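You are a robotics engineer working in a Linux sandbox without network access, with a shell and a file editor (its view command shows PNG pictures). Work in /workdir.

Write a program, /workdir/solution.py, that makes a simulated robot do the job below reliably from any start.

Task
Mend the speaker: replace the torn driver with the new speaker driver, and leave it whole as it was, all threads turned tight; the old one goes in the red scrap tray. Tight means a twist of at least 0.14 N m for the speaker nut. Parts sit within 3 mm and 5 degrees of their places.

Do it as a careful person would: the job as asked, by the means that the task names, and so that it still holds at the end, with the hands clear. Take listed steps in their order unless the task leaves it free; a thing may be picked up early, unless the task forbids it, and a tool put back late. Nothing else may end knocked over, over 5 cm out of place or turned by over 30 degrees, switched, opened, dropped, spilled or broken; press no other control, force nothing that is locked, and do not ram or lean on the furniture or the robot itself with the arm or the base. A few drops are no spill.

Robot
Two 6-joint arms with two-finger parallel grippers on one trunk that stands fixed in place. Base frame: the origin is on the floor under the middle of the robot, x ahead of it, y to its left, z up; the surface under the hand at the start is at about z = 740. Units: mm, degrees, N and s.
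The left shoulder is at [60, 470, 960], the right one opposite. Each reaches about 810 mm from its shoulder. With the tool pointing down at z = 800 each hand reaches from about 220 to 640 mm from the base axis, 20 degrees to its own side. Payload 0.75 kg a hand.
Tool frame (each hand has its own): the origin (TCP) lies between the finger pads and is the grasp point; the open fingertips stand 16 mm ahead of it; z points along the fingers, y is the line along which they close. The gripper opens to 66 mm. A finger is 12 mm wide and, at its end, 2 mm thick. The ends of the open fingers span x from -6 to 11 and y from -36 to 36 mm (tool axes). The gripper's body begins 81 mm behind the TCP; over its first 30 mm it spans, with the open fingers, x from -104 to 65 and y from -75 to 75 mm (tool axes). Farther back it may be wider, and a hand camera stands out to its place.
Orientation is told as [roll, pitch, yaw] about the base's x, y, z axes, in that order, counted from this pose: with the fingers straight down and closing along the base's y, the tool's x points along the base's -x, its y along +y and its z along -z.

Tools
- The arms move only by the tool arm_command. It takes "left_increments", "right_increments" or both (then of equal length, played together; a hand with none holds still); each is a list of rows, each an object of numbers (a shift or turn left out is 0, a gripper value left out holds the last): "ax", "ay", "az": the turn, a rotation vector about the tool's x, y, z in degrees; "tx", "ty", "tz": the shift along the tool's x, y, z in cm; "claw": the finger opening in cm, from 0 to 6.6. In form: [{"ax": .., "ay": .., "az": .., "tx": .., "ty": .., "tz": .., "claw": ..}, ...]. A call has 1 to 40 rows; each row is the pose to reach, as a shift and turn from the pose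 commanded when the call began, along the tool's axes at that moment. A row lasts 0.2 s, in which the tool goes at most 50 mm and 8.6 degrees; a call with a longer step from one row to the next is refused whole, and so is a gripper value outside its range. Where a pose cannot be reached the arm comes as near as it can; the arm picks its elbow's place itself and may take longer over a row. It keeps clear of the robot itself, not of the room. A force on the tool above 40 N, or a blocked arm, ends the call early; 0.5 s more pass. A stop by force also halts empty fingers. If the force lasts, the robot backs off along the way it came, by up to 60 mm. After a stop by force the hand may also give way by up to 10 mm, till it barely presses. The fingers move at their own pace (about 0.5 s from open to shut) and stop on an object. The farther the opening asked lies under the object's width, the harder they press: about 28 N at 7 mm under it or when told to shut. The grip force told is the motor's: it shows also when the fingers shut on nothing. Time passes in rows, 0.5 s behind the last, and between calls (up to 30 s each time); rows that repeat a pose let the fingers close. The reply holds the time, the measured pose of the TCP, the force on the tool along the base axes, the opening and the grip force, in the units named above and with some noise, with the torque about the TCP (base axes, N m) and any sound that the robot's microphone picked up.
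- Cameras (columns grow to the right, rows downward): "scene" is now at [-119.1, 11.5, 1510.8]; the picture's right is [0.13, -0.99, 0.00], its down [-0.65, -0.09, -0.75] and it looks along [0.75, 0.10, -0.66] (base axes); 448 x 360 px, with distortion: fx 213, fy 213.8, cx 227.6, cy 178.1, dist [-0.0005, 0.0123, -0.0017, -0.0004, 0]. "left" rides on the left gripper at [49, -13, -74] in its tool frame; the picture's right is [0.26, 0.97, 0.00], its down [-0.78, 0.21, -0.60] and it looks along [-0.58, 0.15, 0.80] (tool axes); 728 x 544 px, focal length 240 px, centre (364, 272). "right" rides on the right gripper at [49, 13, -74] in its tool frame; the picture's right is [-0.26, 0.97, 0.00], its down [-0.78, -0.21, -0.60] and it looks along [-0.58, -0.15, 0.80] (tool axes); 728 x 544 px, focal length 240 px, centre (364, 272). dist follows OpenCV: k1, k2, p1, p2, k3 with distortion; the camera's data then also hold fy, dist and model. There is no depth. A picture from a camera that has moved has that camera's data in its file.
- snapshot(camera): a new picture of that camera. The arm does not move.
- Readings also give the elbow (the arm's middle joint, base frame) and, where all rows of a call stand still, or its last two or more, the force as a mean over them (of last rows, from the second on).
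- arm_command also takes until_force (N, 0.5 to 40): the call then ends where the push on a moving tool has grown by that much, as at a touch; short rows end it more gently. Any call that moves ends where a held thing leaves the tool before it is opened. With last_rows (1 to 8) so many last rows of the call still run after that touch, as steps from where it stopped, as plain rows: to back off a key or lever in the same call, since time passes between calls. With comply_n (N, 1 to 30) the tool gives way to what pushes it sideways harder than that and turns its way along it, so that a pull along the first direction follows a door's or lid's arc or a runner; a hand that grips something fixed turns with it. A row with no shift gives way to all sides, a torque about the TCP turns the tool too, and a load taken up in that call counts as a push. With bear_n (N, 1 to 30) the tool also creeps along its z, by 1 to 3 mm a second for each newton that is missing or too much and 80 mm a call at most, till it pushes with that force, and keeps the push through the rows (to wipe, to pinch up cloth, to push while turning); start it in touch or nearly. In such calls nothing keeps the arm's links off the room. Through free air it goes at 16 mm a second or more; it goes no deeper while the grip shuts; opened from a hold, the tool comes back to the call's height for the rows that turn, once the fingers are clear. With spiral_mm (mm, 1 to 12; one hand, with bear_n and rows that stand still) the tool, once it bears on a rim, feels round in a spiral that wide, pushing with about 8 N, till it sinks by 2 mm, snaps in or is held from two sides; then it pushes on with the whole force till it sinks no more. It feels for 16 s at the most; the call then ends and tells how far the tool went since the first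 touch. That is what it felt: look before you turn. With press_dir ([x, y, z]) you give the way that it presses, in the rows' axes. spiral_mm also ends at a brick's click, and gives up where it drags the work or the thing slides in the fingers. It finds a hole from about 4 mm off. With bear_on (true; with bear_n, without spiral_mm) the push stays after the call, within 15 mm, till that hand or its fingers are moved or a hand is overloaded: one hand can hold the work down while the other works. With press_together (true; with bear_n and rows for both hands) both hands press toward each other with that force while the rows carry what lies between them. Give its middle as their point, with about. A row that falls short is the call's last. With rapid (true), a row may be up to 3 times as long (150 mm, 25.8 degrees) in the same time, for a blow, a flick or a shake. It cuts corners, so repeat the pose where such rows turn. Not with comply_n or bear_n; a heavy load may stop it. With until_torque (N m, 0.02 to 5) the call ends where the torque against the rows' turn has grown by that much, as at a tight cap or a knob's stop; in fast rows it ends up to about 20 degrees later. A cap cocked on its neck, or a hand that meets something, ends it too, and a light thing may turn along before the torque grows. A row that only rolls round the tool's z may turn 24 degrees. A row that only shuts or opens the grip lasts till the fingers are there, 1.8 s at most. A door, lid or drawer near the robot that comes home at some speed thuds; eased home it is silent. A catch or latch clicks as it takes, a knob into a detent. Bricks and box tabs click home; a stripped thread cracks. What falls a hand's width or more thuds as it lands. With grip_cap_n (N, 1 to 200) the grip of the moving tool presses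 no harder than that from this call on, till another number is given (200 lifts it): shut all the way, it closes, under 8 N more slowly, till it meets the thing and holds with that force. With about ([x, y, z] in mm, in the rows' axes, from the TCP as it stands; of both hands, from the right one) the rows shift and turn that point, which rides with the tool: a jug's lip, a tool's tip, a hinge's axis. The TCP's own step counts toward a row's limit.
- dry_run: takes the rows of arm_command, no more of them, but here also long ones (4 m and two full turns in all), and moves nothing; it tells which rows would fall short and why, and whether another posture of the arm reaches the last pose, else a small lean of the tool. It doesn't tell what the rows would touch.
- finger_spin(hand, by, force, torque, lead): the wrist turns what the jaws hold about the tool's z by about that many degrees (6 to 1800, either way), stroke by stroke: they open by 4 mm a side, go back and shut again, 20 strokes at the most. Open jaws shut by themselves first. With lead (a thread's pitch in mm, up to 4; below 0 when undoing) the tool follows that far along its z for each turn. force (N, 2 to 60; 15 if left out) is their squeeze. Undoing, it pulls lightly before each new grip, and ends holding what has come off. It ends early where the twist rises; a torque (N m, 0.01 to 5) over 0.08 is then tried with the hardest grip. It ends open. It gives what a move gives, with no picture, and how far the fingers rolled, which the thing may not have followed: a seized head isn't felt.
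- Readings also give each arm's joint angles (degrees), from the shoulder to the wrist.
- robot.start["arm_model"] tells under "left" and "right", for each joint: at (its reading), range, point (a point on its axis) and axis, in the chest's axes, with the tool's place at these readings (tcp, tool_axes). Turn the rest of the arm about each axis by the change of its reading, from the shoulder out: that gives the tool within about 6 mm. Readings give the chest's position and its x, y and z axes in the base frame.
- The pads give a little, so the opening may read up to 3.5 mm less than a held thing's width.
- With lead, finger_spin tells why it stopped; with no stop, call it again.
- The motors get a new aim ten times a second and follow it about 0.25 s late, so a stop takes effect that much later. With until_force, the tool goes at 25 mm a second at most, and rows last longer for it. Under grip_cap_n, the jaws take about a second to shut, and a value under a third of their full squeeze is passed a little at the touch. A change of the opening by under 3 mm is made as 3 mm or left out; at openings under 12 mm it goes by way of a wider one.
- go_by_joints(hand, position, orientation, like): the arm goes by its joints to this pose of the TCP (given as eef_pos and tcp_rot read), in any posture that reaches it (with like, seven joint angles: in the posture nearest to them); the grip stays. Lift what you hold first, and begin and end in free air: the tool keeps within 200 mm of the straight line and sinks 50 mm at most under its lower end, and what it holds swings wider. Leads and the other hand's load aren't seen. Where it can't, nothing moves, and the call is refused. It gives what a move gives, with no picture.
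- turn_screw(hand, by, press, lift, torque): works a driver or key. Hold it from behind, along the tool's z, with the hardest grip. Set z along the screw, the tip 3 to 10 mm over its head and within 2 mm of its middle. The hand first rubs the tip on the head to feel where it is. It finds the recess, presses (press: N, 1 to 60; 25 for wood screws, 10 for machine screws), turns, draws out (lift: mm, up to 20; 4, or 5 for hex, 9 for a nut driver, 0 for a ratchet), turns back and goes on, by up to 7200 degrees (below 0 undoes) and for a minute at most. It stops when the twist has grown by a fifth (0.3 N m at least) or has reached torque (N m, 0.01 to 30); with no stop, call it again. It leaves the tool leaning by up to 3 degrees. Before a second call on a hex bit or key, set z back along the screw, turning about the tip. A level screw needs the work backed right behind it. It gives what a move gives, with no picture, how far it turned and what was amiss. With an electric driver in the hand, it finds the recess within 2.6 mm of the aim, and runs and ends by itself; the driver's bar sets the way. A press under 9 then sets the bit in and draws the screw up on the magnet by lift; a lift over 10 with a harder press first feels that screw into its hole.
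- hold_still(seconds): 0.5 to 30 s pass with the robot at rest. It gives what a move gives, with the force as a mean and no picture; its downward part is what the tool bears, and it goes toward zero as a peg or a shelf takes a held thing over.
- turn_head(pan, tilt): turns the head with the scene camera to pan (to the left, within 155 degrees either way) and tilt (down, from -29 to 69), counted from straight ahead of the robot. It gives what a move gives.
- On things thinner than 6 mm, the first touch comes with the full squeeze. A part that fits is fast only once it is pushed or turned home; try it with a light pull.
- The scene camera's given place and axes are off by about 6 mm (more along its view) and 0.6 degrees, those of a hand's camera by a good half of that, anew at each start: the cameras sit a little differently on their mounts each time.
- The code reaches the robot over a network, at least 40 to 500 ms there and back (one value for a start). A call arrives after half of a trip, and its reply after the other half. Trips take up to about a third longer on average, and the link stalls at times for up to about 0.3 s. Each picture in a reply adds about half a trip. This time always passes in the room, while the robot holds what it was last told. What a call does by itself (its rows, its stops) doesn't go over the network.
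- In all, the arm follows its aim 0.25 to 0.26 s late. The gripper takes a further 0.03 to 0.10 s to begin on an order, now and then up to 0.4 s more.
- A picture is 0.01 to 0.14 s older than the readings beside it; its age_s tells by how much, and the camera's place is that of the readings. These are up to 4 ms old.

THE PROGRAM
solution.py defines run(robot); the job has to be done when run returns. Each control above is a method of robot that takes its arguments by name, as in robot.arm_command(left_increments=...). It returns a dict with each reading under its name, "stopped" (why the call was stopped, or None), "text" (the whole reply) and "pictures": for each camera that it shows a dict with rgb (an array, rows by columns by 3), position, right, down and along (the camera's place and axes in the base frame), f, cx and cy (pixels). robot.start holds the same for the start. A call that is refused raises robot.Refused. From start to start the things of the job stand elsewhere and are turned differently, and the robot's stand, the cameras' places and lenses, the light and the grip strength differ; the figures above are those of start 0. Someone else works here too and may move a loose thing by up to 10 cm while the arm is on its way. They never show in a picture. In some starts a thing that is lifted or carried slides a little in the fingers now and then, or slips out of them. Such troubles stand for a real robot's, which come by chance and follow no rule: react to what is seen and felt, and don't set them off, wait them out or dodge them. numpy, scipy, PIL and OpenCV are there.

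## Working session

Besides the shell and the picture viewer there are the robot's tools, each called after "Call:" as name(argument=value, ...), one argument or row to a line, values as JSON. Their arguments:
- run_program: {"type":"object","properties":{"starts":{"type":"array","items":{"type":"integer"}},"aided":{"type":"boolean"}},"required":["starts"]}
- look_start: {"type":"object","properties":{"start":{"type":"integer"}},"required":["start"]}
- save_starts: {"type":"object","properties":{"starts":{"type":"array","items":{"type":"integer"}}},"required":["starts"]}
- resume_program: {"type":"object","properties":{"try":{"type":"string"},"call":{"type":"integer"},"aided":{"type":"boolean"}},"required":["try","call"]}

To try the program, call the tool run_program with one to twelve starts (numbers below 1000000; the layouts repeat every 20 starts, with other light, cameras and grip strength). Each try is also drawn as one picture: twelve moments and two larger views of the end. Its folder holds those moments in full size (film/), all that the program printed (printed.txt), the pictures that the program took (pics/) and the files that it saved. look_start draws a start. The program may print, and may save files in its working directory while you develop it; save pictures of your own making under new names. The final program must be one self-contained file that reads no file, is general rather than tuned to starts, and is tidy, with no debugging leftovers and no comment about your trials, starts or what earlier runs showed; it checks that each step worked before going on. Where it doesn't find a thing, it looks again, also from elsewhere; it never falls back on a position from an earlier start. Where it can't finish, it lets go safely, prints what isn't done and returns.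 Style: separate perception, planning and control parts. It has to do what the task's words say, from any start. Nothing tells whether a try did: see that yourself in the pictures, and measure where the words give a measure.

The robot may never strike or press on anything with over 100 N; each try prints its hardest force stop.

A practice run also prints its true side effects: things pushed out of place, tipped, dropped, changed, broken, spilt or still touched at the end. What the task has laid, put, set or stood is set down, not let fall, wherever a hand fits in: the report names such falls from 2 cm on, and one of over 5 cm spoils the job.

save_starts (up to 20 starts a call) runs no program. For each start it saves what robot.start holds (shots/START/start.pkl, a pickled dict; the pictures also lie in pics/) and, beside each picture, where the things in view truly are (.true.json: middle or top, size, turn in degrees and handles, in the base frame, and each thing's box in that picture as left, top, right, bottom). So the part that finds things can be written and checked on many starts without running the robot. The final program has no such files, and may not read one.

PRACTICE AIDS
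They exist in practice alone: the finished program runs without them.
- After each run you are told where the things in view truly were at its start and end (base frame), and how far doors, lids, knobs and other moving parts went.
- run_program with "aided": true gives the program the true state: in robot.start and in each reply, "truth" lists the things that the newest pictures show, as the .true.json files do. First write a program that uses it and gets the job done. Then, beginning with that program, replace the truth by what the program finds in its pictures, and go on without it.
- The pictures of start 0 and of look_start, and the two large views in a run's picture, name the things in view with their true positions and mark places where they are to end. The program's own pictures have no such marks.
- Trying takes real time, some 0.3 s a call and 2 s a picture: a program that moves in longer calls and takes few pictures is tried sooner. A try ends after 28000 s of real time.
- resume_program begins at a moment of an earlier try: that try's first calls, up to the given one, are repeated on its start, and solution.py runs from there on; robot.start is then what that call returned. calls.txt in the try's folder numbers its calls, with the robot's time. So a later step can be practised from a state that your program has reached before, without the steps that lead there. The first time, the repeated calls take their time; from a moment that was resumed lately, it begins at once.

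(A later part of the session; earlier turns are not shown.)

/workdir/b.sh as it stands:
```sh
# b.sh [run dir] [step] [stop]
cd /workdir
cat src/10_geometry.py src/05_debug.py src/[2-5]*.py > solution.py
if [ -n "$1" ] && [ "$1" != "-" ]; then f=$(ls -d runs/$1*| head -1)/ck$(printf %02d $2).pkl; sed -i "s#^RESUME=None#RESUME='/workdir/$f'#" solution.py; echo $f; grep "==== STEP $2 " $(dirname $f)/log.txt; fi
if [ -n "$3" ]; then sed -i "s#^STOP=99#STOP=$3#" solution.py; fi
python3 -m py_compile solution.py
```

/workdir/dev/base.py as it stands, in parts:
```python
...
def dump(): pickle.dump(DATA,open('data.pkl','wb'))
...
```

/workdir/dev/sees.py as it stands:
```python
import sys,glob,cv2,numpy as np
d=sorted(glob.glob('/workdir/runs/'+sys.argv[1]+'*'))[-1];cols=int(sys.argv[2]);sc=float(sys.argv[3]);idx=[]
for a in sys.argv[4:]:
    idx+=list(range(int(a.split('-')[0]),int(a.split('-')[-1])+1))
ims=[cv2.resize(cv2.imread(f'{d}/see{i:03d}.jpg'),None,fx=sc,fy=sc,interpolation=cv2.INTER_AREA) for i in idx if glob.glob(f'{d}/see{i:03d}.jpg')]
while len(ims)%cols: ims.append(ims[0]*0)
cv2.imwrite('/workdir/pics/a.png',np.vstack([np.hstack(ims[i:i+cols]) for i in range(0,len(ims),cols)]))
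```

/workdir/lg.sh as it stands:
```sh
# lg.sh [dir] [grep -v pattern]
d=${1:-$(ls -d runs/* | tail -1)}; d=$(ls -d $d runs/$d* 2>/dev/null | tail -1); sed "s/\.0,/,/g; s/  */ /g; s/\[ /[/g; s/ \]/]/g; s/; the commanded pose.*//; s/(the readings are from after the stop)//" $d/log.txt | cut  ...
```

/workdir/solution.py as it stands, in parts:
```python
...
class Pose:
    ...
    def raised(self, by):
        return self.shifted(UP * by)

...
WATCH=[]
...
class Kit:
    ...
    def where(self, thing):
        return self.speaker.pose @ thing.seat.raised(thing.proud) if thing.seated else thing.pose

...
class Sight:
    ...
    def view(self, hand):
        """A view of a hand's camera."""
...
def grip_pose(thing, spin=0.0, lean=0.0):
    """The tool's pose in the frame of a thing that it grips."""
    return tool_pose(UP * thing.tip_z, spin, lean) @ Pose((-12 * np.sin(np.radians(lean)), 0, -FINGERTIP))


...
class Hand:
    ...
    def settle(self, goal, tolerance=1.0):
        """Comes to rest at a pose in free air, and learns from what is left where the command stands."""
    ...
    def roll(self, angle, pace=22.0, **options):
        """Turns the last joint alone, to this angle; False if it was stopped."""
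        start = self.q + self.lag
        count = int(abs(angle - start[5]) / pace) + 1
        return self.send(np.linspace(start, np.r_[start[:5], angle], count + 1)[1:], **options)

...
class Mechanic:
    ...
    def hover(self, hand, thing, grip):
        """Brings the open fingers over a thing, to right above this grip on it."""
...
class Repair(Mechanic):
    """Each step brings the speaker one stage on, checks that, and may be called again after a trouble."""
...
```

```bash
cd /workdir && sh lg.sh | cut -c1-250
```

```text
==== STEP 3 taking the first nut off call 68 real 0 cpu 1
 l #69 t=137.6 n=10 p=[348.2 -16. 904.3] q6=147 lag=[0.2 -0.6 1.8 0. -1.2 0.4] F=[-4.6 9.2 -0.6] T=[-0.07 0.04 -0.06] w=65.9 <body 352.0 91.0 789.0 y-90.0 t0> <nut 353.0 161.0 826.0 y-90.0 t0> <nut 352.0 21.0 826.0 y-90.0 t0>
SEE 13 l speaker n=170 share=0.87 step [0. 3.1 -4.6 0.4 0.2 -0.1] surprise 9
 at [349.5 88.2 750.] 89.1 off [1.3 0.3 -0.8 -3.3 1.1 1.8] err [-2.5 -2.8] -0.9
 l #71 t=139.7 n=5 p=[349.5 18.7 848.4] q6=145 lag=[-0.2 -1.9 0.7 0.4 -0.1 -0.4] F=[5.2 -7.4 -0.8] T=[0.03 0.06 0.04] w=65.9 <body 352.0 91.0 789.0 y-90.0 t0> <nut 353.0 161.0 826.0 y-90.0 t0> <nut 352.0 21.0 826.0 y-90.0 t0>
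SEE 14 l speaker n=168 share=0.86 step [-0.1 -0.5 -0.3 -0.2 -0.1 -0.] surprise 1
 at [348.6 88.3 750.] 89.1 off [1.4 0.2 -0.7 -3.3 1.1 1.9] err [-3.4 -2.7] -0.9
 l #73 t=144.6 n=19 p=[347.9 19.6 850.7] q6=145 lag=[0.1 -0.7 0.1 0.1 -0. -0.2] F=[0.3 -1.1 -0.5] T=[-0.05 0.04 -0.01] w=65.9 <body 352.0 91.0 789.0 y-90.0 t0> <nut 353.0 161.0 826.0 y-90.0 t0> <nut 352.0 21.0 826.0 y-90.0 t0>
 settle [-0.3 -1.3 6.3 -0.6 -0.3 -0.2]
 l #74 t=149.0 n=19 p=[347.2 19.1 854.6] q6=145 lag=[-0. 0.1 -0.6 0.1 0.6 -0.] F=[1.9 -2. -0.4] T=[-0.01 -0.05 0.05] w=65.9 <body 352.0 91.0 789.0 y-90.0 t0> <nut 353.0 161.0 826.0 y-90.0 t0> <nut 352.0 21.0 826.0 y-90.0 t0>
 settle [0.3 -0.8 2.4 0. 0.1 -0.]
 l #75 t=150.3 n=1 p=[346.8 19.7 859.6] q6=145 lag=[-0. -0.9 -0.4 0.3 0.1 -0.1] F=[0.5 0.2 -2.3] T=[-0.09 0.02 -0.04] w=38.0 <body 352.0 91.0 789.0 y-90.0 t0> <nut 353.0 161.0 826.0 y-90.0 t0> <nut 352.0 21.0 826.0 y-90.0 t0>
 l #76 t=153.5 n=13 p=[347.4 18. 864.2] q6=-139 lag=[-0. -0.6 0. 0.2 -0.2 -0.8] F=[2.2 -1.7 -1.7] T=[0.04 0.02 0.05] w=38.0 <body 352.0 91.0 789.0 y-90.0 t0> <nut 353.0 161.0 826.0 y-90.0 t0> <nut 352.0 21.0 826.0 y-90.0 t0>
SEE 15 l speaker n=102 share=0.95 step [3.7 -1.2 0.2 -0.3 -0.8 -0.6] surprise 10
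 at [350.2 88.6 750.] 88.8 off [1.3 0.2 -0.6 -3.1 1.2 2.1] err [-1.8 -2.4] -1.2
 l #78 t=154.7 n=1 p=[347.2 18.4 864.2] q6=-140 lag=[-0. -0.6 0. 0.1 -0. -0.2] F=[2. -2.7 -2.3] T=[0.05 0.08 0.09] w=38.0 <body 352.0 91.0 789.0 y-90.0 t0> <nut 353.0 161.0 826.0 y-90.0 t0> <nut 352.0 21.0 826.0 y-90.0 t0>
 l #79 t=158.9 n=18 p=[349.3 19.5 860.9] q6=-140 lag=[0. 0.1 -0. 0.2 -0.2 -0.] F=[-1.7 3. -1.1] T=[-0.04 -0.04 -0.02] w=38.0 <body 352.0 91.0 789.0 y-90.0 t0> <nut 353.0 161.0 826.0 y-90.0 t0> <nut 352.0 21.0 826.0 y-90.0 t0>
 settle [-0.6 -1. -0.9 -0.2 0.1 0.]
 l #80 t=163.1 n=18 p=[347.8 18.3 857.7] q6=-140 lag=[-0.1 -0.3 0.1 -0.1 -0.1 -0.] F=[-3.5 3.4 -1.2] T=[-0.05 -0.05 0.] w=38.0 <body 352.0 91.0 789.0 y-90.0 t0> <nut 353.0 161.0 826.0 y-90.0 t0> <nut 352.0 21.0 826.0 y-90.0 t0>
 settle [0.9 0.3 2.3 -0.2 -0.2 0.]
 l #81 t=167.3 n=18 p=[348.2 18.3 858.5] q6=-140 lag=[-0. -0.1 -0.1 -0.1 0.2 -0.1] F=[2. -4.1 -0.9] T=[0.09 0.02 0.04] w=38.0 <body 352.0 91.0 789.0 y-90.0 t0> <nut 353.0 161.0 826.0 y-90.0 t0> <nut 352.0 21.0 826.0 y-90.0 t0>
 settle [0.5 0.3 1.5 0. -0.1 -0.2]
 l #82 t=171.5 n=18 p=[348.5 18.1 859.9] q6=-140 lag=[-0.1 -0.1 0.2 0. -0.1 0.1] F=[-0.4 -0.1 -1.8] T=[0.04 -0.01 0.01] w=38.0 <body 352.0 91.0 789.0 y-90.0 t0> <nut 353.0 161.0 826.0 y-90.0 t0> <nut 352.0 21.0 826.0 y-90.0 t0>
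 settle [0.2 0.5 0.1 -0. -0. 0.1]
 l #83 t=177.1 n=25 p=[350.5 17.5 839.4] q6=-140 lag=[0.1 0. 0.2 0.1 0.2 -0.1] F=[2.4 -4.5 -0.4] T=[-0.01 -0.02 0.] w=38.0 <body 352.0 91.0 789.0 y-90.0 t0> <nut 353.0 161.0 826.0 y-90.0 t0> <nut 352.0 21.0 826.0 y-90.0 t0>
 l #84 t=177.9 n=1 p=[350.5 17.5 839.4] q6=-140 lag=[0.1 -0. 0.3 0.1 0.1 -0.1] F=[3.1 -4.1 -0.1] T=[-0.02 -0.01 -0.01] w=38.0 <body 352.0 91.0 789.0 y-90.0 t0> <nut 353.0 161.0 826.0 y-90.0 t0> <nut 352.0 21.0 826.0 y-90.0 t0>
 l #85 t=179.1 n=2 p=[351.8 19.8 839.3] q6=-140 lag=[0.3 0.2 -0. 0.2 0.1 -0.] F=[4.5 -5. 1.4] T=[0.22 0.01 -0.01] w=20.1 <body 353.0 91.0 789.0 y-91.0 t0> <nut 354.0 161.0 826.0 y-91.0 t0> <nut 352.0 21.0 826.0 y-91.0 t0>
 l #86 t=180.3 n=3 p=[351.3 21.7 839.] q6=-96 lag=[0.4 0.2 -0.1 0.1 -0.3 0.9] F=[1.1 1.3 2.] T=[-0.15 -0.08 -0.09] w=20.3 <body 350.0 90.0 789.0 y-88.0 t0> <nut 347.0 159.0 826.0 y-88.0 t0> <nut 352.0 20.0 826.0 y-48.0 t0>
 l #87 t=181.5 n=3 p=[348.9 20.5 839.2] q6=-51 lag=[0.2 0.2 -0.1 -0.1 -0.5 1.] F=[0.7 -0.1 4.4] T=[-0.05 0.03 -0.08] w=20.3 <body 340.0 85.0 789.0 y-80.0 t0> <nut 328.0 154.0 826.0 y-80.0 t0> <nut 352.0 16.0 826.0 y-3.0 t0>
 l #88 t=182.6 n=3 p=[345.5 18.5 839.2] q6=-6 lag=[-0.2 0.2 -0.2 -0.3 -0.4 0.7] F=[-1.9 1.7 2.4] T=[-0.04 0.17 -0.1] w=20.1 <body 336.0 83.0 789.0 y-77.0 t0> <nut 321.0 151.0 826.0 y-77.0 t0> <nut 352.0 14.0 826.0 y42.0 t0>
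 l #89 t=183.8 n=3 p=[343.5 16.3 839.7] q6=39 lag=[-0.5 0.2 -0.1 -0.4 -0.2 0.9] F=[-0.8 -0.3 1.1] T=[0.09 0.08 -0.11] w=20.1 <body 336.0 83.0 789.0 y-77.0 t0> <nut 321.0 151.0 826.0 y-77.0 t0> <nut 352.0 14.0 826.0 y87.0 t0>
 l #90 t=185.0 n=3 p=[344.5 13.7 840.1] q6=84 lag=[-0.6 0.2 0. -0.2 0.4 0.9] F=[-2.2 1.1 -0.3] T=[-0.2 -0.08 -0.06] w=20.1 <body 337.0 83.0 790.0 y-76.0 t0> <nut 320.0 151.0 826.0 y-76.0 t0> <nut 353.0 15.0 827.0 y131.0 t0>
 l #91 t=186.2 n=3 p=[345.1 12.8 841.] q6=129 lag=[-0.6 0.3 0.1 -0.2 0.5 0.8] F=[0.2 -0.2 0.2] T=[-0.18 -0.05 -0.08] w=20.1 <body 336.0 84.0 790.0 y-77.0 t1> <nut 320.0 153.0 826.0 y-77.0 t1> <nut 351.0 16.0 828.0 y176.0 t1>
 l #92 t=187.4 n=2 p=[347. 15.4 840.7] q6=130 lag=[-0.3 0.2 0.2 -0. 0.2 0.3] F=[0.9 -1.5 -0.6] T=[-0.05 0.02 -0.06] w=33.2 <body 335.0 84.0 789.0 y-77.0 t0> <nut 320.0 152.0 826.0 y-77.0 t0> <nut 351.0 16.0 827.0 y177.0 t0>
 l #93 t=190.6 n=13 p=[347.5 16.5 839.8] q6=-139 lag=[-0.3 0.2 -0. 0.1 0.3 -0.7] F=[2.7 -3.8 0.5] T=[0.02 0. 0.08] w=33.2 <body 335.0 84.0 789.0 y-77.0 t0> <nut 320.0 152.0 826.0 y-77.0 t0> <nut 351.0 16.0 827.0 y177.0 t0>
 l #94 t=191.7 n=2 p=[347.5 16.2 839.7] q6=-140 lag=[-0.3 0.2 -0.1 0.1 0.4 -0.2] F=[1.9 -4.8 0.9] T=[0.05 0.03 0.1] w=20.3 <body 335.0 84.0 789.0 y-77.0 t0> <nut 320.0 153.0 826.0 y-77.0 t0> <nut 351.0 16.0 827.0 y176.0 t0>
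 l #95 t=192.9 n=3 p=[347.6 17. 839.8] q6=-96 lag=[-0.2 0.3 -0.1 0. 0.2 0.7] F=[0.8 -1.5 1.3] T=[-0.15 -0.14 -0.1] w=20.3 <body 336.0 84.0 789.0 y-77.0 t0> <nut 320.0 153.0 826.0 y-77.0 t0> <nut 351.0 16.0 827.0 y-139.0 t0>
 l #96 t=194.2 n=3 p=[346.9 17.4 839.9] q6=-50 lag=[-0.2 0.2 -0.1 0. -0.1 0.5] F=[2.5 -3.5 2.4] T=[0.13 -0.02 -0.09] w=20.3 <body 336.0 84.0 789.0 y-77.0 t0> <nut 320.0 153.0 826.0 y-77.0 t0> <nut 351.0 16.0 827.0 y-94.0 t0>
 l #97 t=195.5 n=3 p=[346.3 17.6 840.3] q6=-5 lag=[-0.3 0.3 -0.1 0. -0.2 0.3] F=[-2. 1.3 -1.7] T=[0.08 0.02 -0.07] w=20.3 <body 336.0 84.0 789.0 y-77.0 t0> <nut 320.0 153.0 826.0 y-77.0 t0> <nut 352.0 16.0 827.0 y-49.0 t0>
 l #98 t=196.8 n=3 p=[346.6 17. 840.2] q6=39 lag=[-0.3 0.2 -0. -0. -0.1 0.9] F=[0.3 -1.1 1.2] T=[0.24 -0.04 -0.08] w=20.3 <body 336.0 84.0 789.0 y-77.0 t0> <nut 320.0 153.0 826.0 y-77.0 t0> <nut 352.0 16.0 827.0 y-4.0 t0>
 l #99 t=197.9 n=3 p=[346.5 16.2 840.4] q6=84 lag=[-0.3 0.3 -0.1 -0.1 0.2 0.9] F=[-1. 0.3 0.] T=[0.05 -0.08 -0.14] w=20.3 <body 336.0 84.0 789.0 y-77.0 t0> <nut 320.0 153.0 826.0 y-77.0 t0> <nut 352.0 16.0 827.0 y41.0 t0>
 l #100 t=199.1 n=3 p=[346.9 15.7 840.6] q6=129 lag=[-0.3 0.3 0. -0.1 0.3 1.1] F=[-0.1 -1.5 0.4] T=[0.03 -0.14 -0.08] w=20.3 <body 336.0 84.0 789.0 y-77.0 t0> <nut 320.0 153.0 826.0 y-77.0 t0> <nut 352.0 16.0 827.0 y86.0 t0>
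 l #101 t=200.3 n=2 p=[347.1 16.4 840.6] q6=129 lag=[-0.3 0.3 -0.1 0.1 0.2 0.6] F=[-0.2 -1. -0.6] T=[-0.03 0. -0.02] w=33.2 <body 336.0 84.0 789.0 y-77.0 t0> <nut 320.0 153.0 826.0 y-77.0 t0> <nut 352.0 16.0 827.0 y86.0 t0>
 l #102 t=203.5 n=13 p=[347.6 17.8 840.9] q6=-140 lag=[-0.1 0.3 -0. -0. -0.2 -0.5] F=[-1.1 1.4 0.3] T=[0.07 -0.02 0.02] w=33.2 <body 336.0 84.0 789.0 y-77.0 t0> <nut 320.0 153.0 826.0 y-77.0 t0> <nut 352.0 16.0 827.0 y86.0 t0>
 l #103 t=204.7 n=2 p=[347.5 17.1 841.] q6=-140 lag=[-0.2 0.3 0. -0.1 -0.1 -0.3] F=[-1.4 0.6 -0.2] T=[0.21 0.06 0.05] w=20.5 <body 336.0 85.0 789.0 y-77.0 t0> <nut 320.0 153.0 826.0 y-77.0 t0> <nut 352.0 17.0 827.0 y86.0 t0>
 l #104 t=207.8 n=13 p=[347.4 16.9 841.4] q6=129 lag=[-0.2 0.4 0. -0. -0. 0.8] F=[1.2 -2.7 2.3] T=[0.04 0.05 -0.06] w=20.5 <body 336.0 85.0 789.0 y-77.0 t0> <nut 320.0 153.0 826.0 y-77.0 t0> <nut 352.0 17.0 828.0 y-5.0 t0>
 l #105 t=209.0 n=2 p=[347.9 16.3 840.9] q6=130 lag=[-0.2 0.4 -0.1 -0. 0.4 0.3] F=[2.5 -4.3 0.4] T=[0.03 0.03 -0.08] w=33.4 <body 336.0 85.0 789.0 y-77.0 t0> <nut 320.0 153.0 826.0 y-77.0 t0> <nut 352.0 17.0 828.0 y-4.0 t0>
 l #106 t=212.2 n=13 p=[348.3 17.1 841.] q6=-139 lag=[-0.2 0.3 -0. 0.2 0.1 -0.7] F=[-1.3 1.6 0.2] T=[0. 0.03 0.08] w=33.4 <body 336.0 85.0 789.0 y-77.0 t0> <nut 320.0 153.0 826.0 y-77.0 t0> <nut 352.0 17.0 828.0 y-4.0 t0>
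 l #107 t=213.4 n=2 p=[348.6 16.7 841.] q6=-140 lag=[-0.2 0.3 -0. 0.2 0.3 -0.4] F=[0.8 -1.8 2.2] T=[0.27 0.05 0.01] w=20.3 <body 336.0 85.0 789.0 y-77.0 t0> <nut 320.0 153.0 826.0 y-77.0 t0> <nut 352.0 17.0 828.0 y-4.0 t0>
 l #108 t=216.6 n=13 p=[346.9 16.5 842.] q6=129 lag=[-0.3 0.5 -0.1 -0. 0.1 1.] F=[0. -0.7 -0.5] T=[0.12 -0.09 -0.07] w=20.3 <body 336.0 85.0 790.0 y-77.0 t0> <nut 320.0 153.0 826.0 y-77.0 t0> <nut 352.0 17.0 829.0 y-95.0 t0>
 l #109 t=217.8 n=2 p=[347.5 16.9 841.9] q6=130 lag=[-0.2 0.5 -0.1 0.1 0.1 0.1] F=[-0.3 -0.4 1.4] T=[-0.02 0.02 -0.05] w=33.2 <body 336.0 85.0 789.0 y-77.0 t0> <nut 320.0 153.0 826.0 y-77.0 t0> <nut 352.0 17.0 828.0 y-95.0 t0>
 l #110 t=221.0 n=13 p=[347.1 17. 842.3] q6=-139 lag=[-0.2 0.4 0. -0.1 -0.2 -0.8] F=[-2.3 4.7 0.5] T=[-0.02 0. 0.05] w=33.2 <body 336.0 85.0 789.0 y-77.0 t0> <nut 320.0 153.0 826.0 y-77.0 t0> <nut 352.0 17.0 828.0 y-95.0 t0>
 l #111 t=222.1 n=2 p=[347.1 17.3 842.2] q6=-140 lag=[-0.2 0.5 -0. -0.1 -0.2 0.1] F=[-4.2 3.9 1.] T=[0.03 -0.02 0.08] w=20.5 <body 336.0 85.0 789.0 y-77.0 t0> <nut 320.0 153.0 826.0 y-77.0 t0> <nut 352.0 17.0 828.0 y-95.0 t0>
 l #112 t=225.4 n=13 p=[347.7 17.3 842.9] q6=129 lag=[-0.2 0.4 0.2 0. -0.4 0.6] F=[-0.7 1.2 3.] T=[0.14 -0.03 -0.14] w=20.5 <body 336.0 85.0 789.0 y-77.0 t0> <nut 320.0 153.0 826.0 y-77.0 t0> <nut 352.0 17.0 829.0 y175.0 t0>
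 l #113 t=226.6 n=2 p=[348.6 15.9 842.9] q6=129 lag=[-0.1 0.4 0.2 -0.1 0.1 0.5] F=[1.7 -2.2 0.9] T=[0.06 0.01 -0.05] w=33.4 <body 336.0 85.0 789.0 y-77.0 t0> <nut 320.0 153.0 826.0 y-77.0 t0> <nut 352.0 17.0 829.0 y175.0 t0>
 l #114 t=229.8 n=13 p=[348.5 16.9 842.4] q6=-139 lag=[-0.1 0.4 0.2 0.1 -0.1 -0.7] F=[-1.6 1.1 0.3] T=[0.01 0.08 0.09] w=33.4 <body 336.0 85.0 789.0 y-77.0 t0> <nut 320.0 153.0 826.0 y-77.0 t0> <nut 352.0 17.0 829.0 y175.0 t0>
 l #115 t=231.0 n=2 p=[348.5 16.6 842.4] q6=-140 lag=[-0.1 0.4 0.1 0.1 0. -0.1] F=[0.1 -1. 1.3] T=[0.19 0.04 0.06] w=20.3 <body 336.0 85.0 789.0 y-77.0 t0> <nut 320.0 153.0 826.0 y-77.0 t0> <nut 352.0 17.0 829.0 y175.0 t0>
 l #116 t=234.2 n=13 p=[347.2 15.7 843.2] q6=129 lag=[-0.3 0.6 -0.1 -0.1 0.3 0.7] F=[-2.8 3.4 -0.8] T=[0. -0.08 -0.05] w=20.3 <body 334.0 84.0 789.0 y-75.0 t0> <nut 316.0 151.0 826.0 y-75.0 t0> <nut 352.0 16.0 830.0 y84.0 t0>
 l #117 t=235.2 n=2 p=[347.6 15.9 843.1] q6=130 lag=[-0.3 0.5 -0. 0. 0.2 0.4] F=[-1. -0.1 1.4] T=[0.04 0.07 -0.05] w=33.4 <body 334.0 84.0 789.0 y-75.0 t0> <nut 316.0 151.0 826.0 y-75.0 t0> <nut 352.0 16.0 829.0 y85.0 t0>
 l #118 t=238.4 n=13 p=[347.9 16.6 842.7] q6=-139 lag=[-0.2 0.6 -0.1 -0. 0.2 -0.7] F=[0.8 -2.1 0.4] T=[0. 0.01 0.08] w=33.4 <body 334.0 84.0 789.0 y-75.0 t0> <nut 316.0 151.0 826.0 y-75.0 t0> <nut 352.0 16.0 829.0 y85.0 t0>
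 l #119 t=239.6 n=2 p=[348.2 16.7 842.6] q6=-140 lag=[-0.2 0.5 -0.1 0.1 0.2 -0.4] F=[2.2 -4.5 3.] T=[0.08 0.1 0.15] w=20.5 <body 334.0 84.0 789.0 y-75.0 t0> <nut 316.0 151.0 826.0 y-75.0 t0> <nut 353.0 16.0 829.0 y85.0 t0>
 l #120 t=242.7 n=13 p=[347.4 16.1 843.] q6=129 lag=[-0.2 0.5 0. -0. 0.1 0.9] F=[-2.1 1.9 0.] T=[0.11 -0.01 -0.09] w=20.3 <body 334.0 84.0 789.0 y-75.0 t0> <nut 316.0 151.0 826.0 y-75.0 t0> <nut 352.0 16.0 830.0 y-5.0 t0>
 l #121 t=243.7 n=2 p=[347.9 16.3 842.9] q6=130 lag=[-0.3 0.5 -0. 0.1 0.2 0.3] F=[-1. 1.7 -0.2] T=[-0.03 0.04 -0.06] w=33.2 <body 334.0 84.0 789.0 y-75.0 t0> <nut 316.0 151.0 826.0 y-75.0 t0> <nut 352.0 16.0 830.0 y-3.0 t0>
 l #122 t=247.1 n=13 p=[348.6 16.7 842.9] q6=-140 lag=[-0.2 0.6 -0.1 0.2 0.2 -0.4] F=[0.1 -0.7 0.4] T=[0.02 0. 0.07] w=33.2 <body 334.0 84.0 789.0 y-75.0 t0> <nut 316.0 151.0 826.0 y-75.0 t0> <nut 352.0 16.0 830.0 y-3.0 t0>
 l #123 t=248.3 n=2 p=[348.4 16.5 843.] q6=-140 lag=[-0.2 0.6 -0.1 0.1 0.3 -0.3] F=[-3.6 4.3 0.] T=[-0.14 -0.16 0.03] w=20.3 <body 334.0 84.0 789.0 y-75.0 t0> <nut 316.0 151.0 826.0 y-75.0 t0> <nut 352.0 16.0 830.0 y-3.0 t0>
 l #124 t=251.6 n=13 p=[347.3 15.6 843.7] q6=129 lag=[-0.3 0.6 0.1 -0.1 0.1 0.8] F=[0.6 -1. 2.5] T=[0.16 0.04 -0.07] w=20.3 <body 334.0 84.0 789.0 y-75.0 t0> <nut 316.0 151.0 826.0 y-75.0 t0> <nut 352.0 16.0 831.0 y-94.0 t0>
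 l #125 t=252.7 n=2 p=[348.2 15.4 843.] q6=130 lag=[-0.2 0.5 0.1 0. 0.3 0.1] F=[1.9 -3.1 -0.1] T=[0. 0.05 -0.07] w=33.2 <body 334.0 84.0 789.0 y-75.0 t0> <nut 316.0 151.0 826.0 y-75.0 t0> <nut 352.0 16.0 831.0 y-94.0 t0>
 l #126 t=256.1 n=13 p=[347.4 17.2 842.5] q6=-140 lag=[-0.2 0.5 -0. -0.1 -0.1 -0.5] F=[-0.9 0.6 0.2] T=[0.02 -0.01 0.05] w=33.2 <body 334.0 84.0 789.0 y-75.0 t0> <nut 316.0 151.0 826.0 y-75.0 t0> <nut 352.0 16.0 831.0 y-94.0 t0>
 l #127 t=257.2 n=2 p=[347.7 16.9 842.5] q6=-140 lag=[-0.2 0.5 -0. -0. 0. -0.] F=[-1.8 0.3 -0.5] T=[0.07 0.01 0.03] w=20.3 <body 334.0 84.0 789.0 y-75.0 t0> <nut 316.0 151.0 826.0 y-75.0 t0> <nut 353.0 16.0 831.0 y-94.0 t0>
 l #128 t=258.5 n=3 p=[348. 16.5 842.7] q6=-96 lag=[-0.2 0.5 -0.1 -0. 0.2 0.8] F=[1.9 -3.6 2.] T=[0.1 0.04 -0.08] w=20.3 <body 334.0 84.0 789.0 y-75.0 t0> <nut 316.0 151.0 826.0 y-75.0 t0> <nut 353.0 16.0 831.0 y-49.0 t0>
 l #129 t=259.7 n=3 p=[348.1 16.6 842.7] q6=-51 lag=[-0.2 0.6 -0.2 0. 0.3 0.7] F=[2.2 -4.3 3.2] T=[0.05 -0.07 -0.1] w=20.3 <body 334.0 84.0 789.0 y-75.0 t0> <nut 316.0 151.0 826.0 y-75.0 t0> <nut 353.0 16.0 831.0 y-4.0 t1>
 l #130 t=260.9 n=3 p=[348.2 16.6 842.8] q6=-6 lag=[-0.2 0.6 -0.2 0. 0.3 0.6] F=[1.5 -2. 2.] T=[0.03 0.11 -0.05] w=20.3 <body 334.0 84.0 789.0 y-75.0 t0> <nut 316.0 151.0 826.0 y-75.0 t0> <nut 353.0 16.0 831.0 y41.0 t1>
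 l #131 t=262.1 n=3 p=[348.4 16.8 842.8] q6=39 lag=[-0.2 0.6 -0.1 0. 0.2 0.7] F=[-0.4 -0.5 2.2] T=[0.09 0. -0.07] w=20.3 <body 334.0 84.0 789.0 y-75.0 t0> <nut 316.0 151.0 826.0 y-75.0 t0> <nut 353.0 16.0 831.0 y86.0 t1>
 l #132 t=263.2 n=3 p=[348.4 16.8 842.8] q6=85 lag=[-0.1 0.5 -0.1 0. 0.2 0.5] F=[1.4 -2.3 2.6] T=[0.1 0.05 -0.07] w=20.3 <body 334.0 84.0 789.0 y-75.0 t0> <nut 316.0 151.0 826.0 y-75.0 t0> <nut 353.0 16.0 831.0 y131.0 t1>
 l #133 t=264.4 n=3 p=[348.1 17.1 842.4] q6=129 lag=[-0.2 0.5 -0.2 0. 0.2 0.5] F=[0. 0.6 0.5] T=[0.06 0.03 -0.07] w=20.3 <body 334.0 84.0 789.0 y-75.0 t0> <nut 316.0 151.0 826.0 y-75.0 t0> <nut 353.0 16.0 831.0 y176.0 t1>
 l #134 t=265.6 n=2 p=[348.6 17.2 842.3] q6=130 lag=[-0.1 0.6 -0.2 0.1 0.3 0.] F=[0.2 -2.3 0.4] T=[-0.01 0.05 -0.08] w=33.4 <body 334.0 84.0 789.0 y-75.0 t0> <nut 316.0 151.0 826.0 y-75.0 t0> <nut 353.0 16.0 831.0 y176.0 t0>
 l #135 t=268.8 n=13 p=[348.9 16.4 843.1] q6=-139 lag=[-0.1 0.6 -0.1 0.1 0.4 -0.8] F=[0.7 -2.7 1.2] T=[0.06 0. 0.04] w=33.4 <body 334.0 84.0 789.0 y-75.0 t0> <nut 316.0 151.0 826.0 y-75.0 t0> <nut 353.0 16.0 831.0 y176.0 t0>
 l #136 t=270.0 n=2 p=[348.4 16.8 843.1] q6=-140 lag=[-0.1 0.6 -0.1 0.1 0.2 -0.3] F=[-1.5 2.1 0.2] T=[-0.04 -0.03 0.05] w=20.3 <body 334.0 84.0 789.0 y-75.0 t0> <nut 316.0 151.0 826.0 y-75.0 t0> <nut 352.0 17.0 831.0 y176.0 t0>
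 l #137 t=273.2 n=13 p=[347.8 16. 843.] q6=129 lag=[-0.2 0.5 0. -0.1 0.2 0.9] F=[0.2 -2.3 0.2] T=[0.01 0.02 -0.04] w=20.3 <body 334.0 84.0 789.0 y-75.0 t0> <nut 316.0 151.0 826.0 y-75.0 t0> <nut 353.0 16.0 831.0 y85.0 t1>
 l #138 t=274.2 n=2 p=[348.3 16.6 841.8] q6=130 lag=[-0.1 0.6 -0.3 -0. 0.6 0.2] F=[2.6 -3. 0.7] T=[0.04 0.04 -0.08] w=33.2 <body 334.0 84.0 789.0 y-75.0 t0> <nut 316.0 151.0 826.0 y-75.0 t0> <nut 353.0 16.0 831.0 y86.0 t0>
```

```bash
cd /workdir && python3 dev/sees.py 024 2 1 14-15; ls runs/024_start12/pics; cat dev/env.py
```

```text
091_left.json
091_left.png
093_left.json
093_left.png
100_left.json
100_left.png
import glob,os,pickle,json,sys,time
os.chdir('/tmp')
for _f in sorted(glob.glob('/workdir/src/[1-9]*.py')): exec(compile(open(_f).read(),_f,'exec'))
os.chdir('/workdir')
def note(*a): print(*a)
np.set_printoptions(precision=2,suppress=True,linewidth=220)
def start(i): return pickle.load(open(f'/workdir/shots/{i}/start.pkl','rb'))
def truths(i):
    d={}
    for c in ['scene','left','right']:
        for t in json.load(open(f'/workdir/shots/{i}/pics/000_{c}.true.json'))['things']: d[t['name']]=t
    return d
def dots(im,uv,col,r=1):
    for q in np.asarray(uv).reshape(-1,2):
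        if np.abs(q).max()<3000: cv2.circle(im,(int(q[0]*8),int(q[1]*8)),int(8*r),col,-1,cv2.LINE_AA,3)
def grid(ims,cols,out,sc=1.0):
    ims=[cv2.resize(i,None,fx=sc,fy=sc,interpolation=cv2.INTER_AREA if sc<1 else cv2.INTER_CUBIC) if sc!=1 else i for i in ims]
    while len(ims)%cols: ims.append(ims[0]*0)
    cv2.imwrite(out,np.vstack([np.hstack(ims[i:i+cols]) for i in range(0,len(ims),cols)]))
def mkview(d,offset=None,chain=None):
    tool=chain.pose(d['q']+(d['offset'] if offset is None else offset));m=Pose(*d['mount'])
    b=board_colour(d['pic']['rgb'])
    v=View(d['pic'],tool@m,b,[(s,m.inverse()) for s in finger_solids(d['w'])]);v.tool=tool;return v
def draw(v,outline,m,im=None,screens=(),sc=1):
    if im is None:
        im=np.clip(v.rgb[:,:,::-1],0,255).astype(np.uint8).copy()
        if sc!=1: im=cv2.resize(im,None,fx=sc,fy=sc,interpolation=cv2.INTER_CUBIC)
    P,n,s,f=edge_shifts(v,outline,m.pose,2.5,screens)
    if len(P):
        uv=(v.project(P)+.5)*sc-.5;ok=f&(np.abs(s)<1);dots(im,uv[ok],(0,255,0),1);dots(im,uv[f&~ok],(0,200,255),1);dots(im,uv[~f],(0,0,255),1)
    return im
```

View /workdir/pics/a.png

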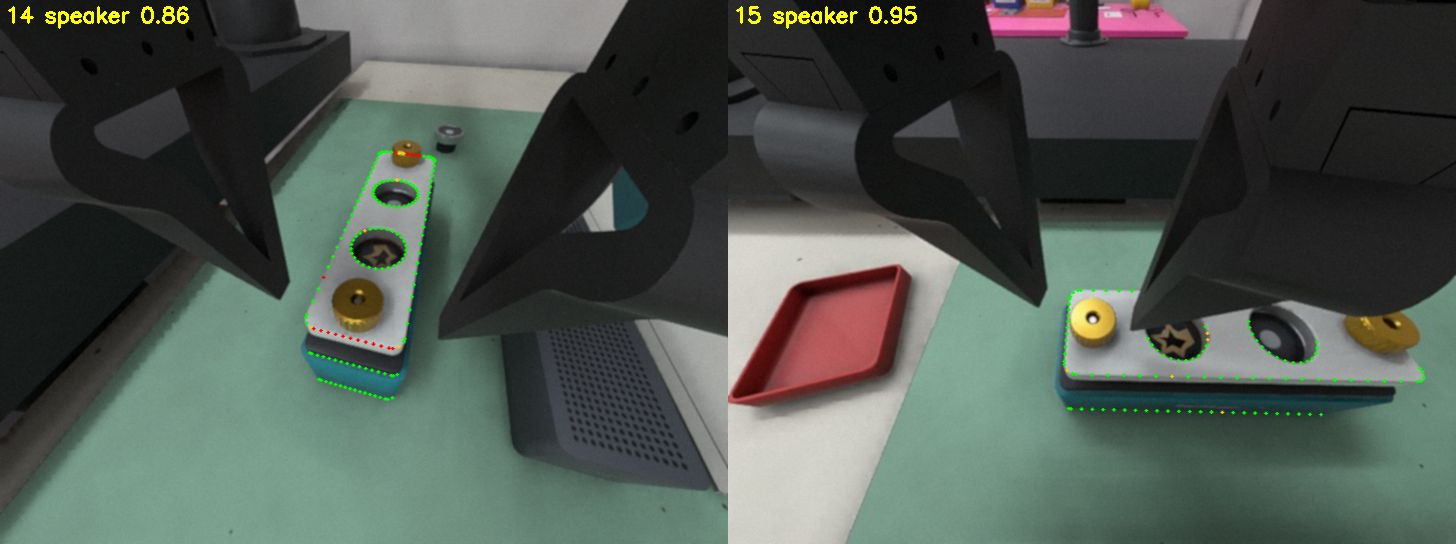

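```bash
cd /workdir && cat > dev/e7.py <<'EOF'
WATCH+=['speaker body']
def undo_nut(self,nut):
    hand=self.left;kit=self.kit;D=[]
    self.hover(hand,nut,grip_pose(nut))
    def snap(tag):
        v=self.sight.view(hand);m=self.sight.mounts[hand][0];sp=kit.speaker.pose
        D.append(dict(tag=tag,pic=v.raw[0],q=hand.q.copy(),offset=hand.offset.copy(),mount=(m.p,m.R),w=hand.opening,sp=(sp.p,sp.R),truth=v.raw[2],lag=hand.lag.copy()))
    for rise in (22,60):
        g=kit.where(nut)@grip_pose(nut)
        hand.roll(140);hand.settle(g.raised(rise),2)
        for a in (140,85,30,-25,-80,-135):
            hand.roll(a);snap(rise)
    pickle.dump(D,open('cal.pkl','wb'))
    raise SystemExit
Repair.undo_nut=undo_nut
EOF
sh b.sh - 0 3; cat dev/e7.py >> solution.py
```

```text
(no output)
```

Call:
run_program(
  starts=[4,9,12],
  aided=true,
)

```text
start 4: the program ran to its end; ended at 41 s after 13 calls; force stops 0; side effects: none; picture: runs/025_start4/film.png
truly, at the start (base frame, mm): speaker body middle [422.0, 101.0, 789.0], turned -120.0 degrees; speaker driver middle [393.0, -67.0, 763.0], turned -46.0 degrees; speaker grille middle [422.0, 101.0, 817.0], turned -120.0 degrees; red scrap tray top [398.0, -292.0, 744.0], turned -86.0 degrees; scrap tray middle [398.0, -292.0, 750.0], turned -86.0 degrees; work board middle [452.0, 130.0, 745.0], turned -91.0 degrees; speaker leaflet middle [626.0, 128.0, 883.0], turned -91.0 degrees
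truly, at the end (base frame, mm): speaker body middle [422.0, 101.0, 789.0], turned -120.0 degrees; speaker driver middle [393.0, -67.0, 763.0], turned -46.0 degrees; speaker grille middle [422.0, 101.0, 817.0], turned -120.0 degrees; red scrap tray top [398.0, -292.0, 744.0], turned -86.0 degrees; work board middle [452.0, 130.0, 745.0], turned -91.0 degrees; scrap tray middle [398.0, -292.0, 750.0], turned -86.0 degrees; speaker leaflet middle [626.0, 128.0, 883.0], turned -91.0 degrees
Stopped, as the left hand cannot reach [398. -69. 868.]. Not done: bringing the speaker within reach of both hands; taking the grille off; taking the first nut off; taking the second nut off; taking the clamp plate off; finding the torn driver; putting the torn driver in the scrap tray; fitting the new driver; fitting the clamp plate; screwing the first nut tight; screwing the second nut tight; pressing the grille on; putting the speaker back; drawing the hands back.

start 9: the program ran to its end; ended at 170 s after 47 calls; force stops 0; side effects: none; picture: runs/025_start9/film.png
truly, at the start (base frame, mm): speaker body middle [308.0, -23.0, 789.0], turned -100.0 degrees; speaker driver middle [451.0, 195.0, 763.0], turned 68.0 degrees; speaker grille middle [308.0, -23.0, 817.0], turned -100.0 degrees; red scrap tray top [404.0, -289.0, 744.0], turned -74.0 degrees; scrap tray middle [404.0, -289.0, 750.0], turned -74.0 degrees; work board middle [468.0, 144.0, 745.0], turned -90.0 degrees; speaker leaflet middle [641.0, 144.0, 883.0], turned -90.0 degrees
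truly, at the end (base frame, mm): speaker body middle [308.0, -23.0, 789.0], turned -100.0 degrees; speaker driver middle [451.0, 195.0, 763.0], turned 68.0 degrees; speaker grille middle [308.0, -23.0, 817.0], turned -100.0 degrees; red scrap tray top [404.0, -289.0, 744.0], turned -74.0 degrees; work board middle [468.0, 144.0, 745.0], turned -90.0 degrees; scrap tray middle [404.0, -289.0, 750.0], turned -74.0 degrees; speaker leaflet middle [641.0, 144.0, 883.0], turned -90.0 degrees
Stopped, as the speaker was not where it had been. Not done: bringing the speaker within reach of both hands; taking the grille off; taking the first nut off; taking the second nut off; taking the clamp plate off; finding the torn driver; putting the torn driver in the scrap tray; fitting the new driver; fitting the clamp plate; screwing the first nut tight; screwing the second nut tight; pressing the grille on; putting the speaker back; drawing the hands back.

start 12: the program ran to its end; ended at 265 s after 142 calls; force stops 1, the hardest at 41 N; side effects: none; picture: runs/025_start12/film.png
truly, at the start (base frame, mm): speaker body middle [326.0, 106.0, 789.0], turned -88.0 degrees; speaker driver middle [393.0, 342.0, 763.0], turned -19.0 degrees; speaker grille middle [326.0, 106.0, 817.0], turned -88.0 degrees; red scrap tray top [322.0, -188.0, 744.0], turned -74.0 degrees; scrap tray middle [322.0, -188.0, 750.0], turned -74.0 degrees; work board middle [461.0, 208.0, 745.0], turned -88.0 degrees; speaker leaflet middle [635.0, 213.0, 883.0], turned -88.0 degrees
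truly, at the end (base frame, mm): speaker body middle [357.0, 109.0, 789.0], turned -89.0 degrees; speaker driver middle [357.0, 136.0, 798.0], turned -89.0 degrees; speaker driver middle [393.0, 343.0, 763.0], turned -19.0 degrees; driver clamp middle [357.0, 109.0, 815.0], turned -89.0 degrees; speaker nut middle [356.0, 179.0, 826.0], turned -89.0 degrees; speaker nut middle [358.0, 39.0, 826.0], turned -89.0 degrees; speaker grille middle [473.0, 103.0, 771.0], turned -90.0 degrees; torn driver middle [358.0, 82.0, 798.0], turned -89.0 degrees; red scrap tray top [322.0, -188.0, 744.0], turned -74.0 degrees; work board middle [461.0, 208.0, 745.0], turned -88.0 degrees; scrap tray middle [322.0, -188.0, 750.0], turned -74.0 degrees; speaker leaflet middle [635.0, 213.0, 883.0], turned -88.0 degrees
```

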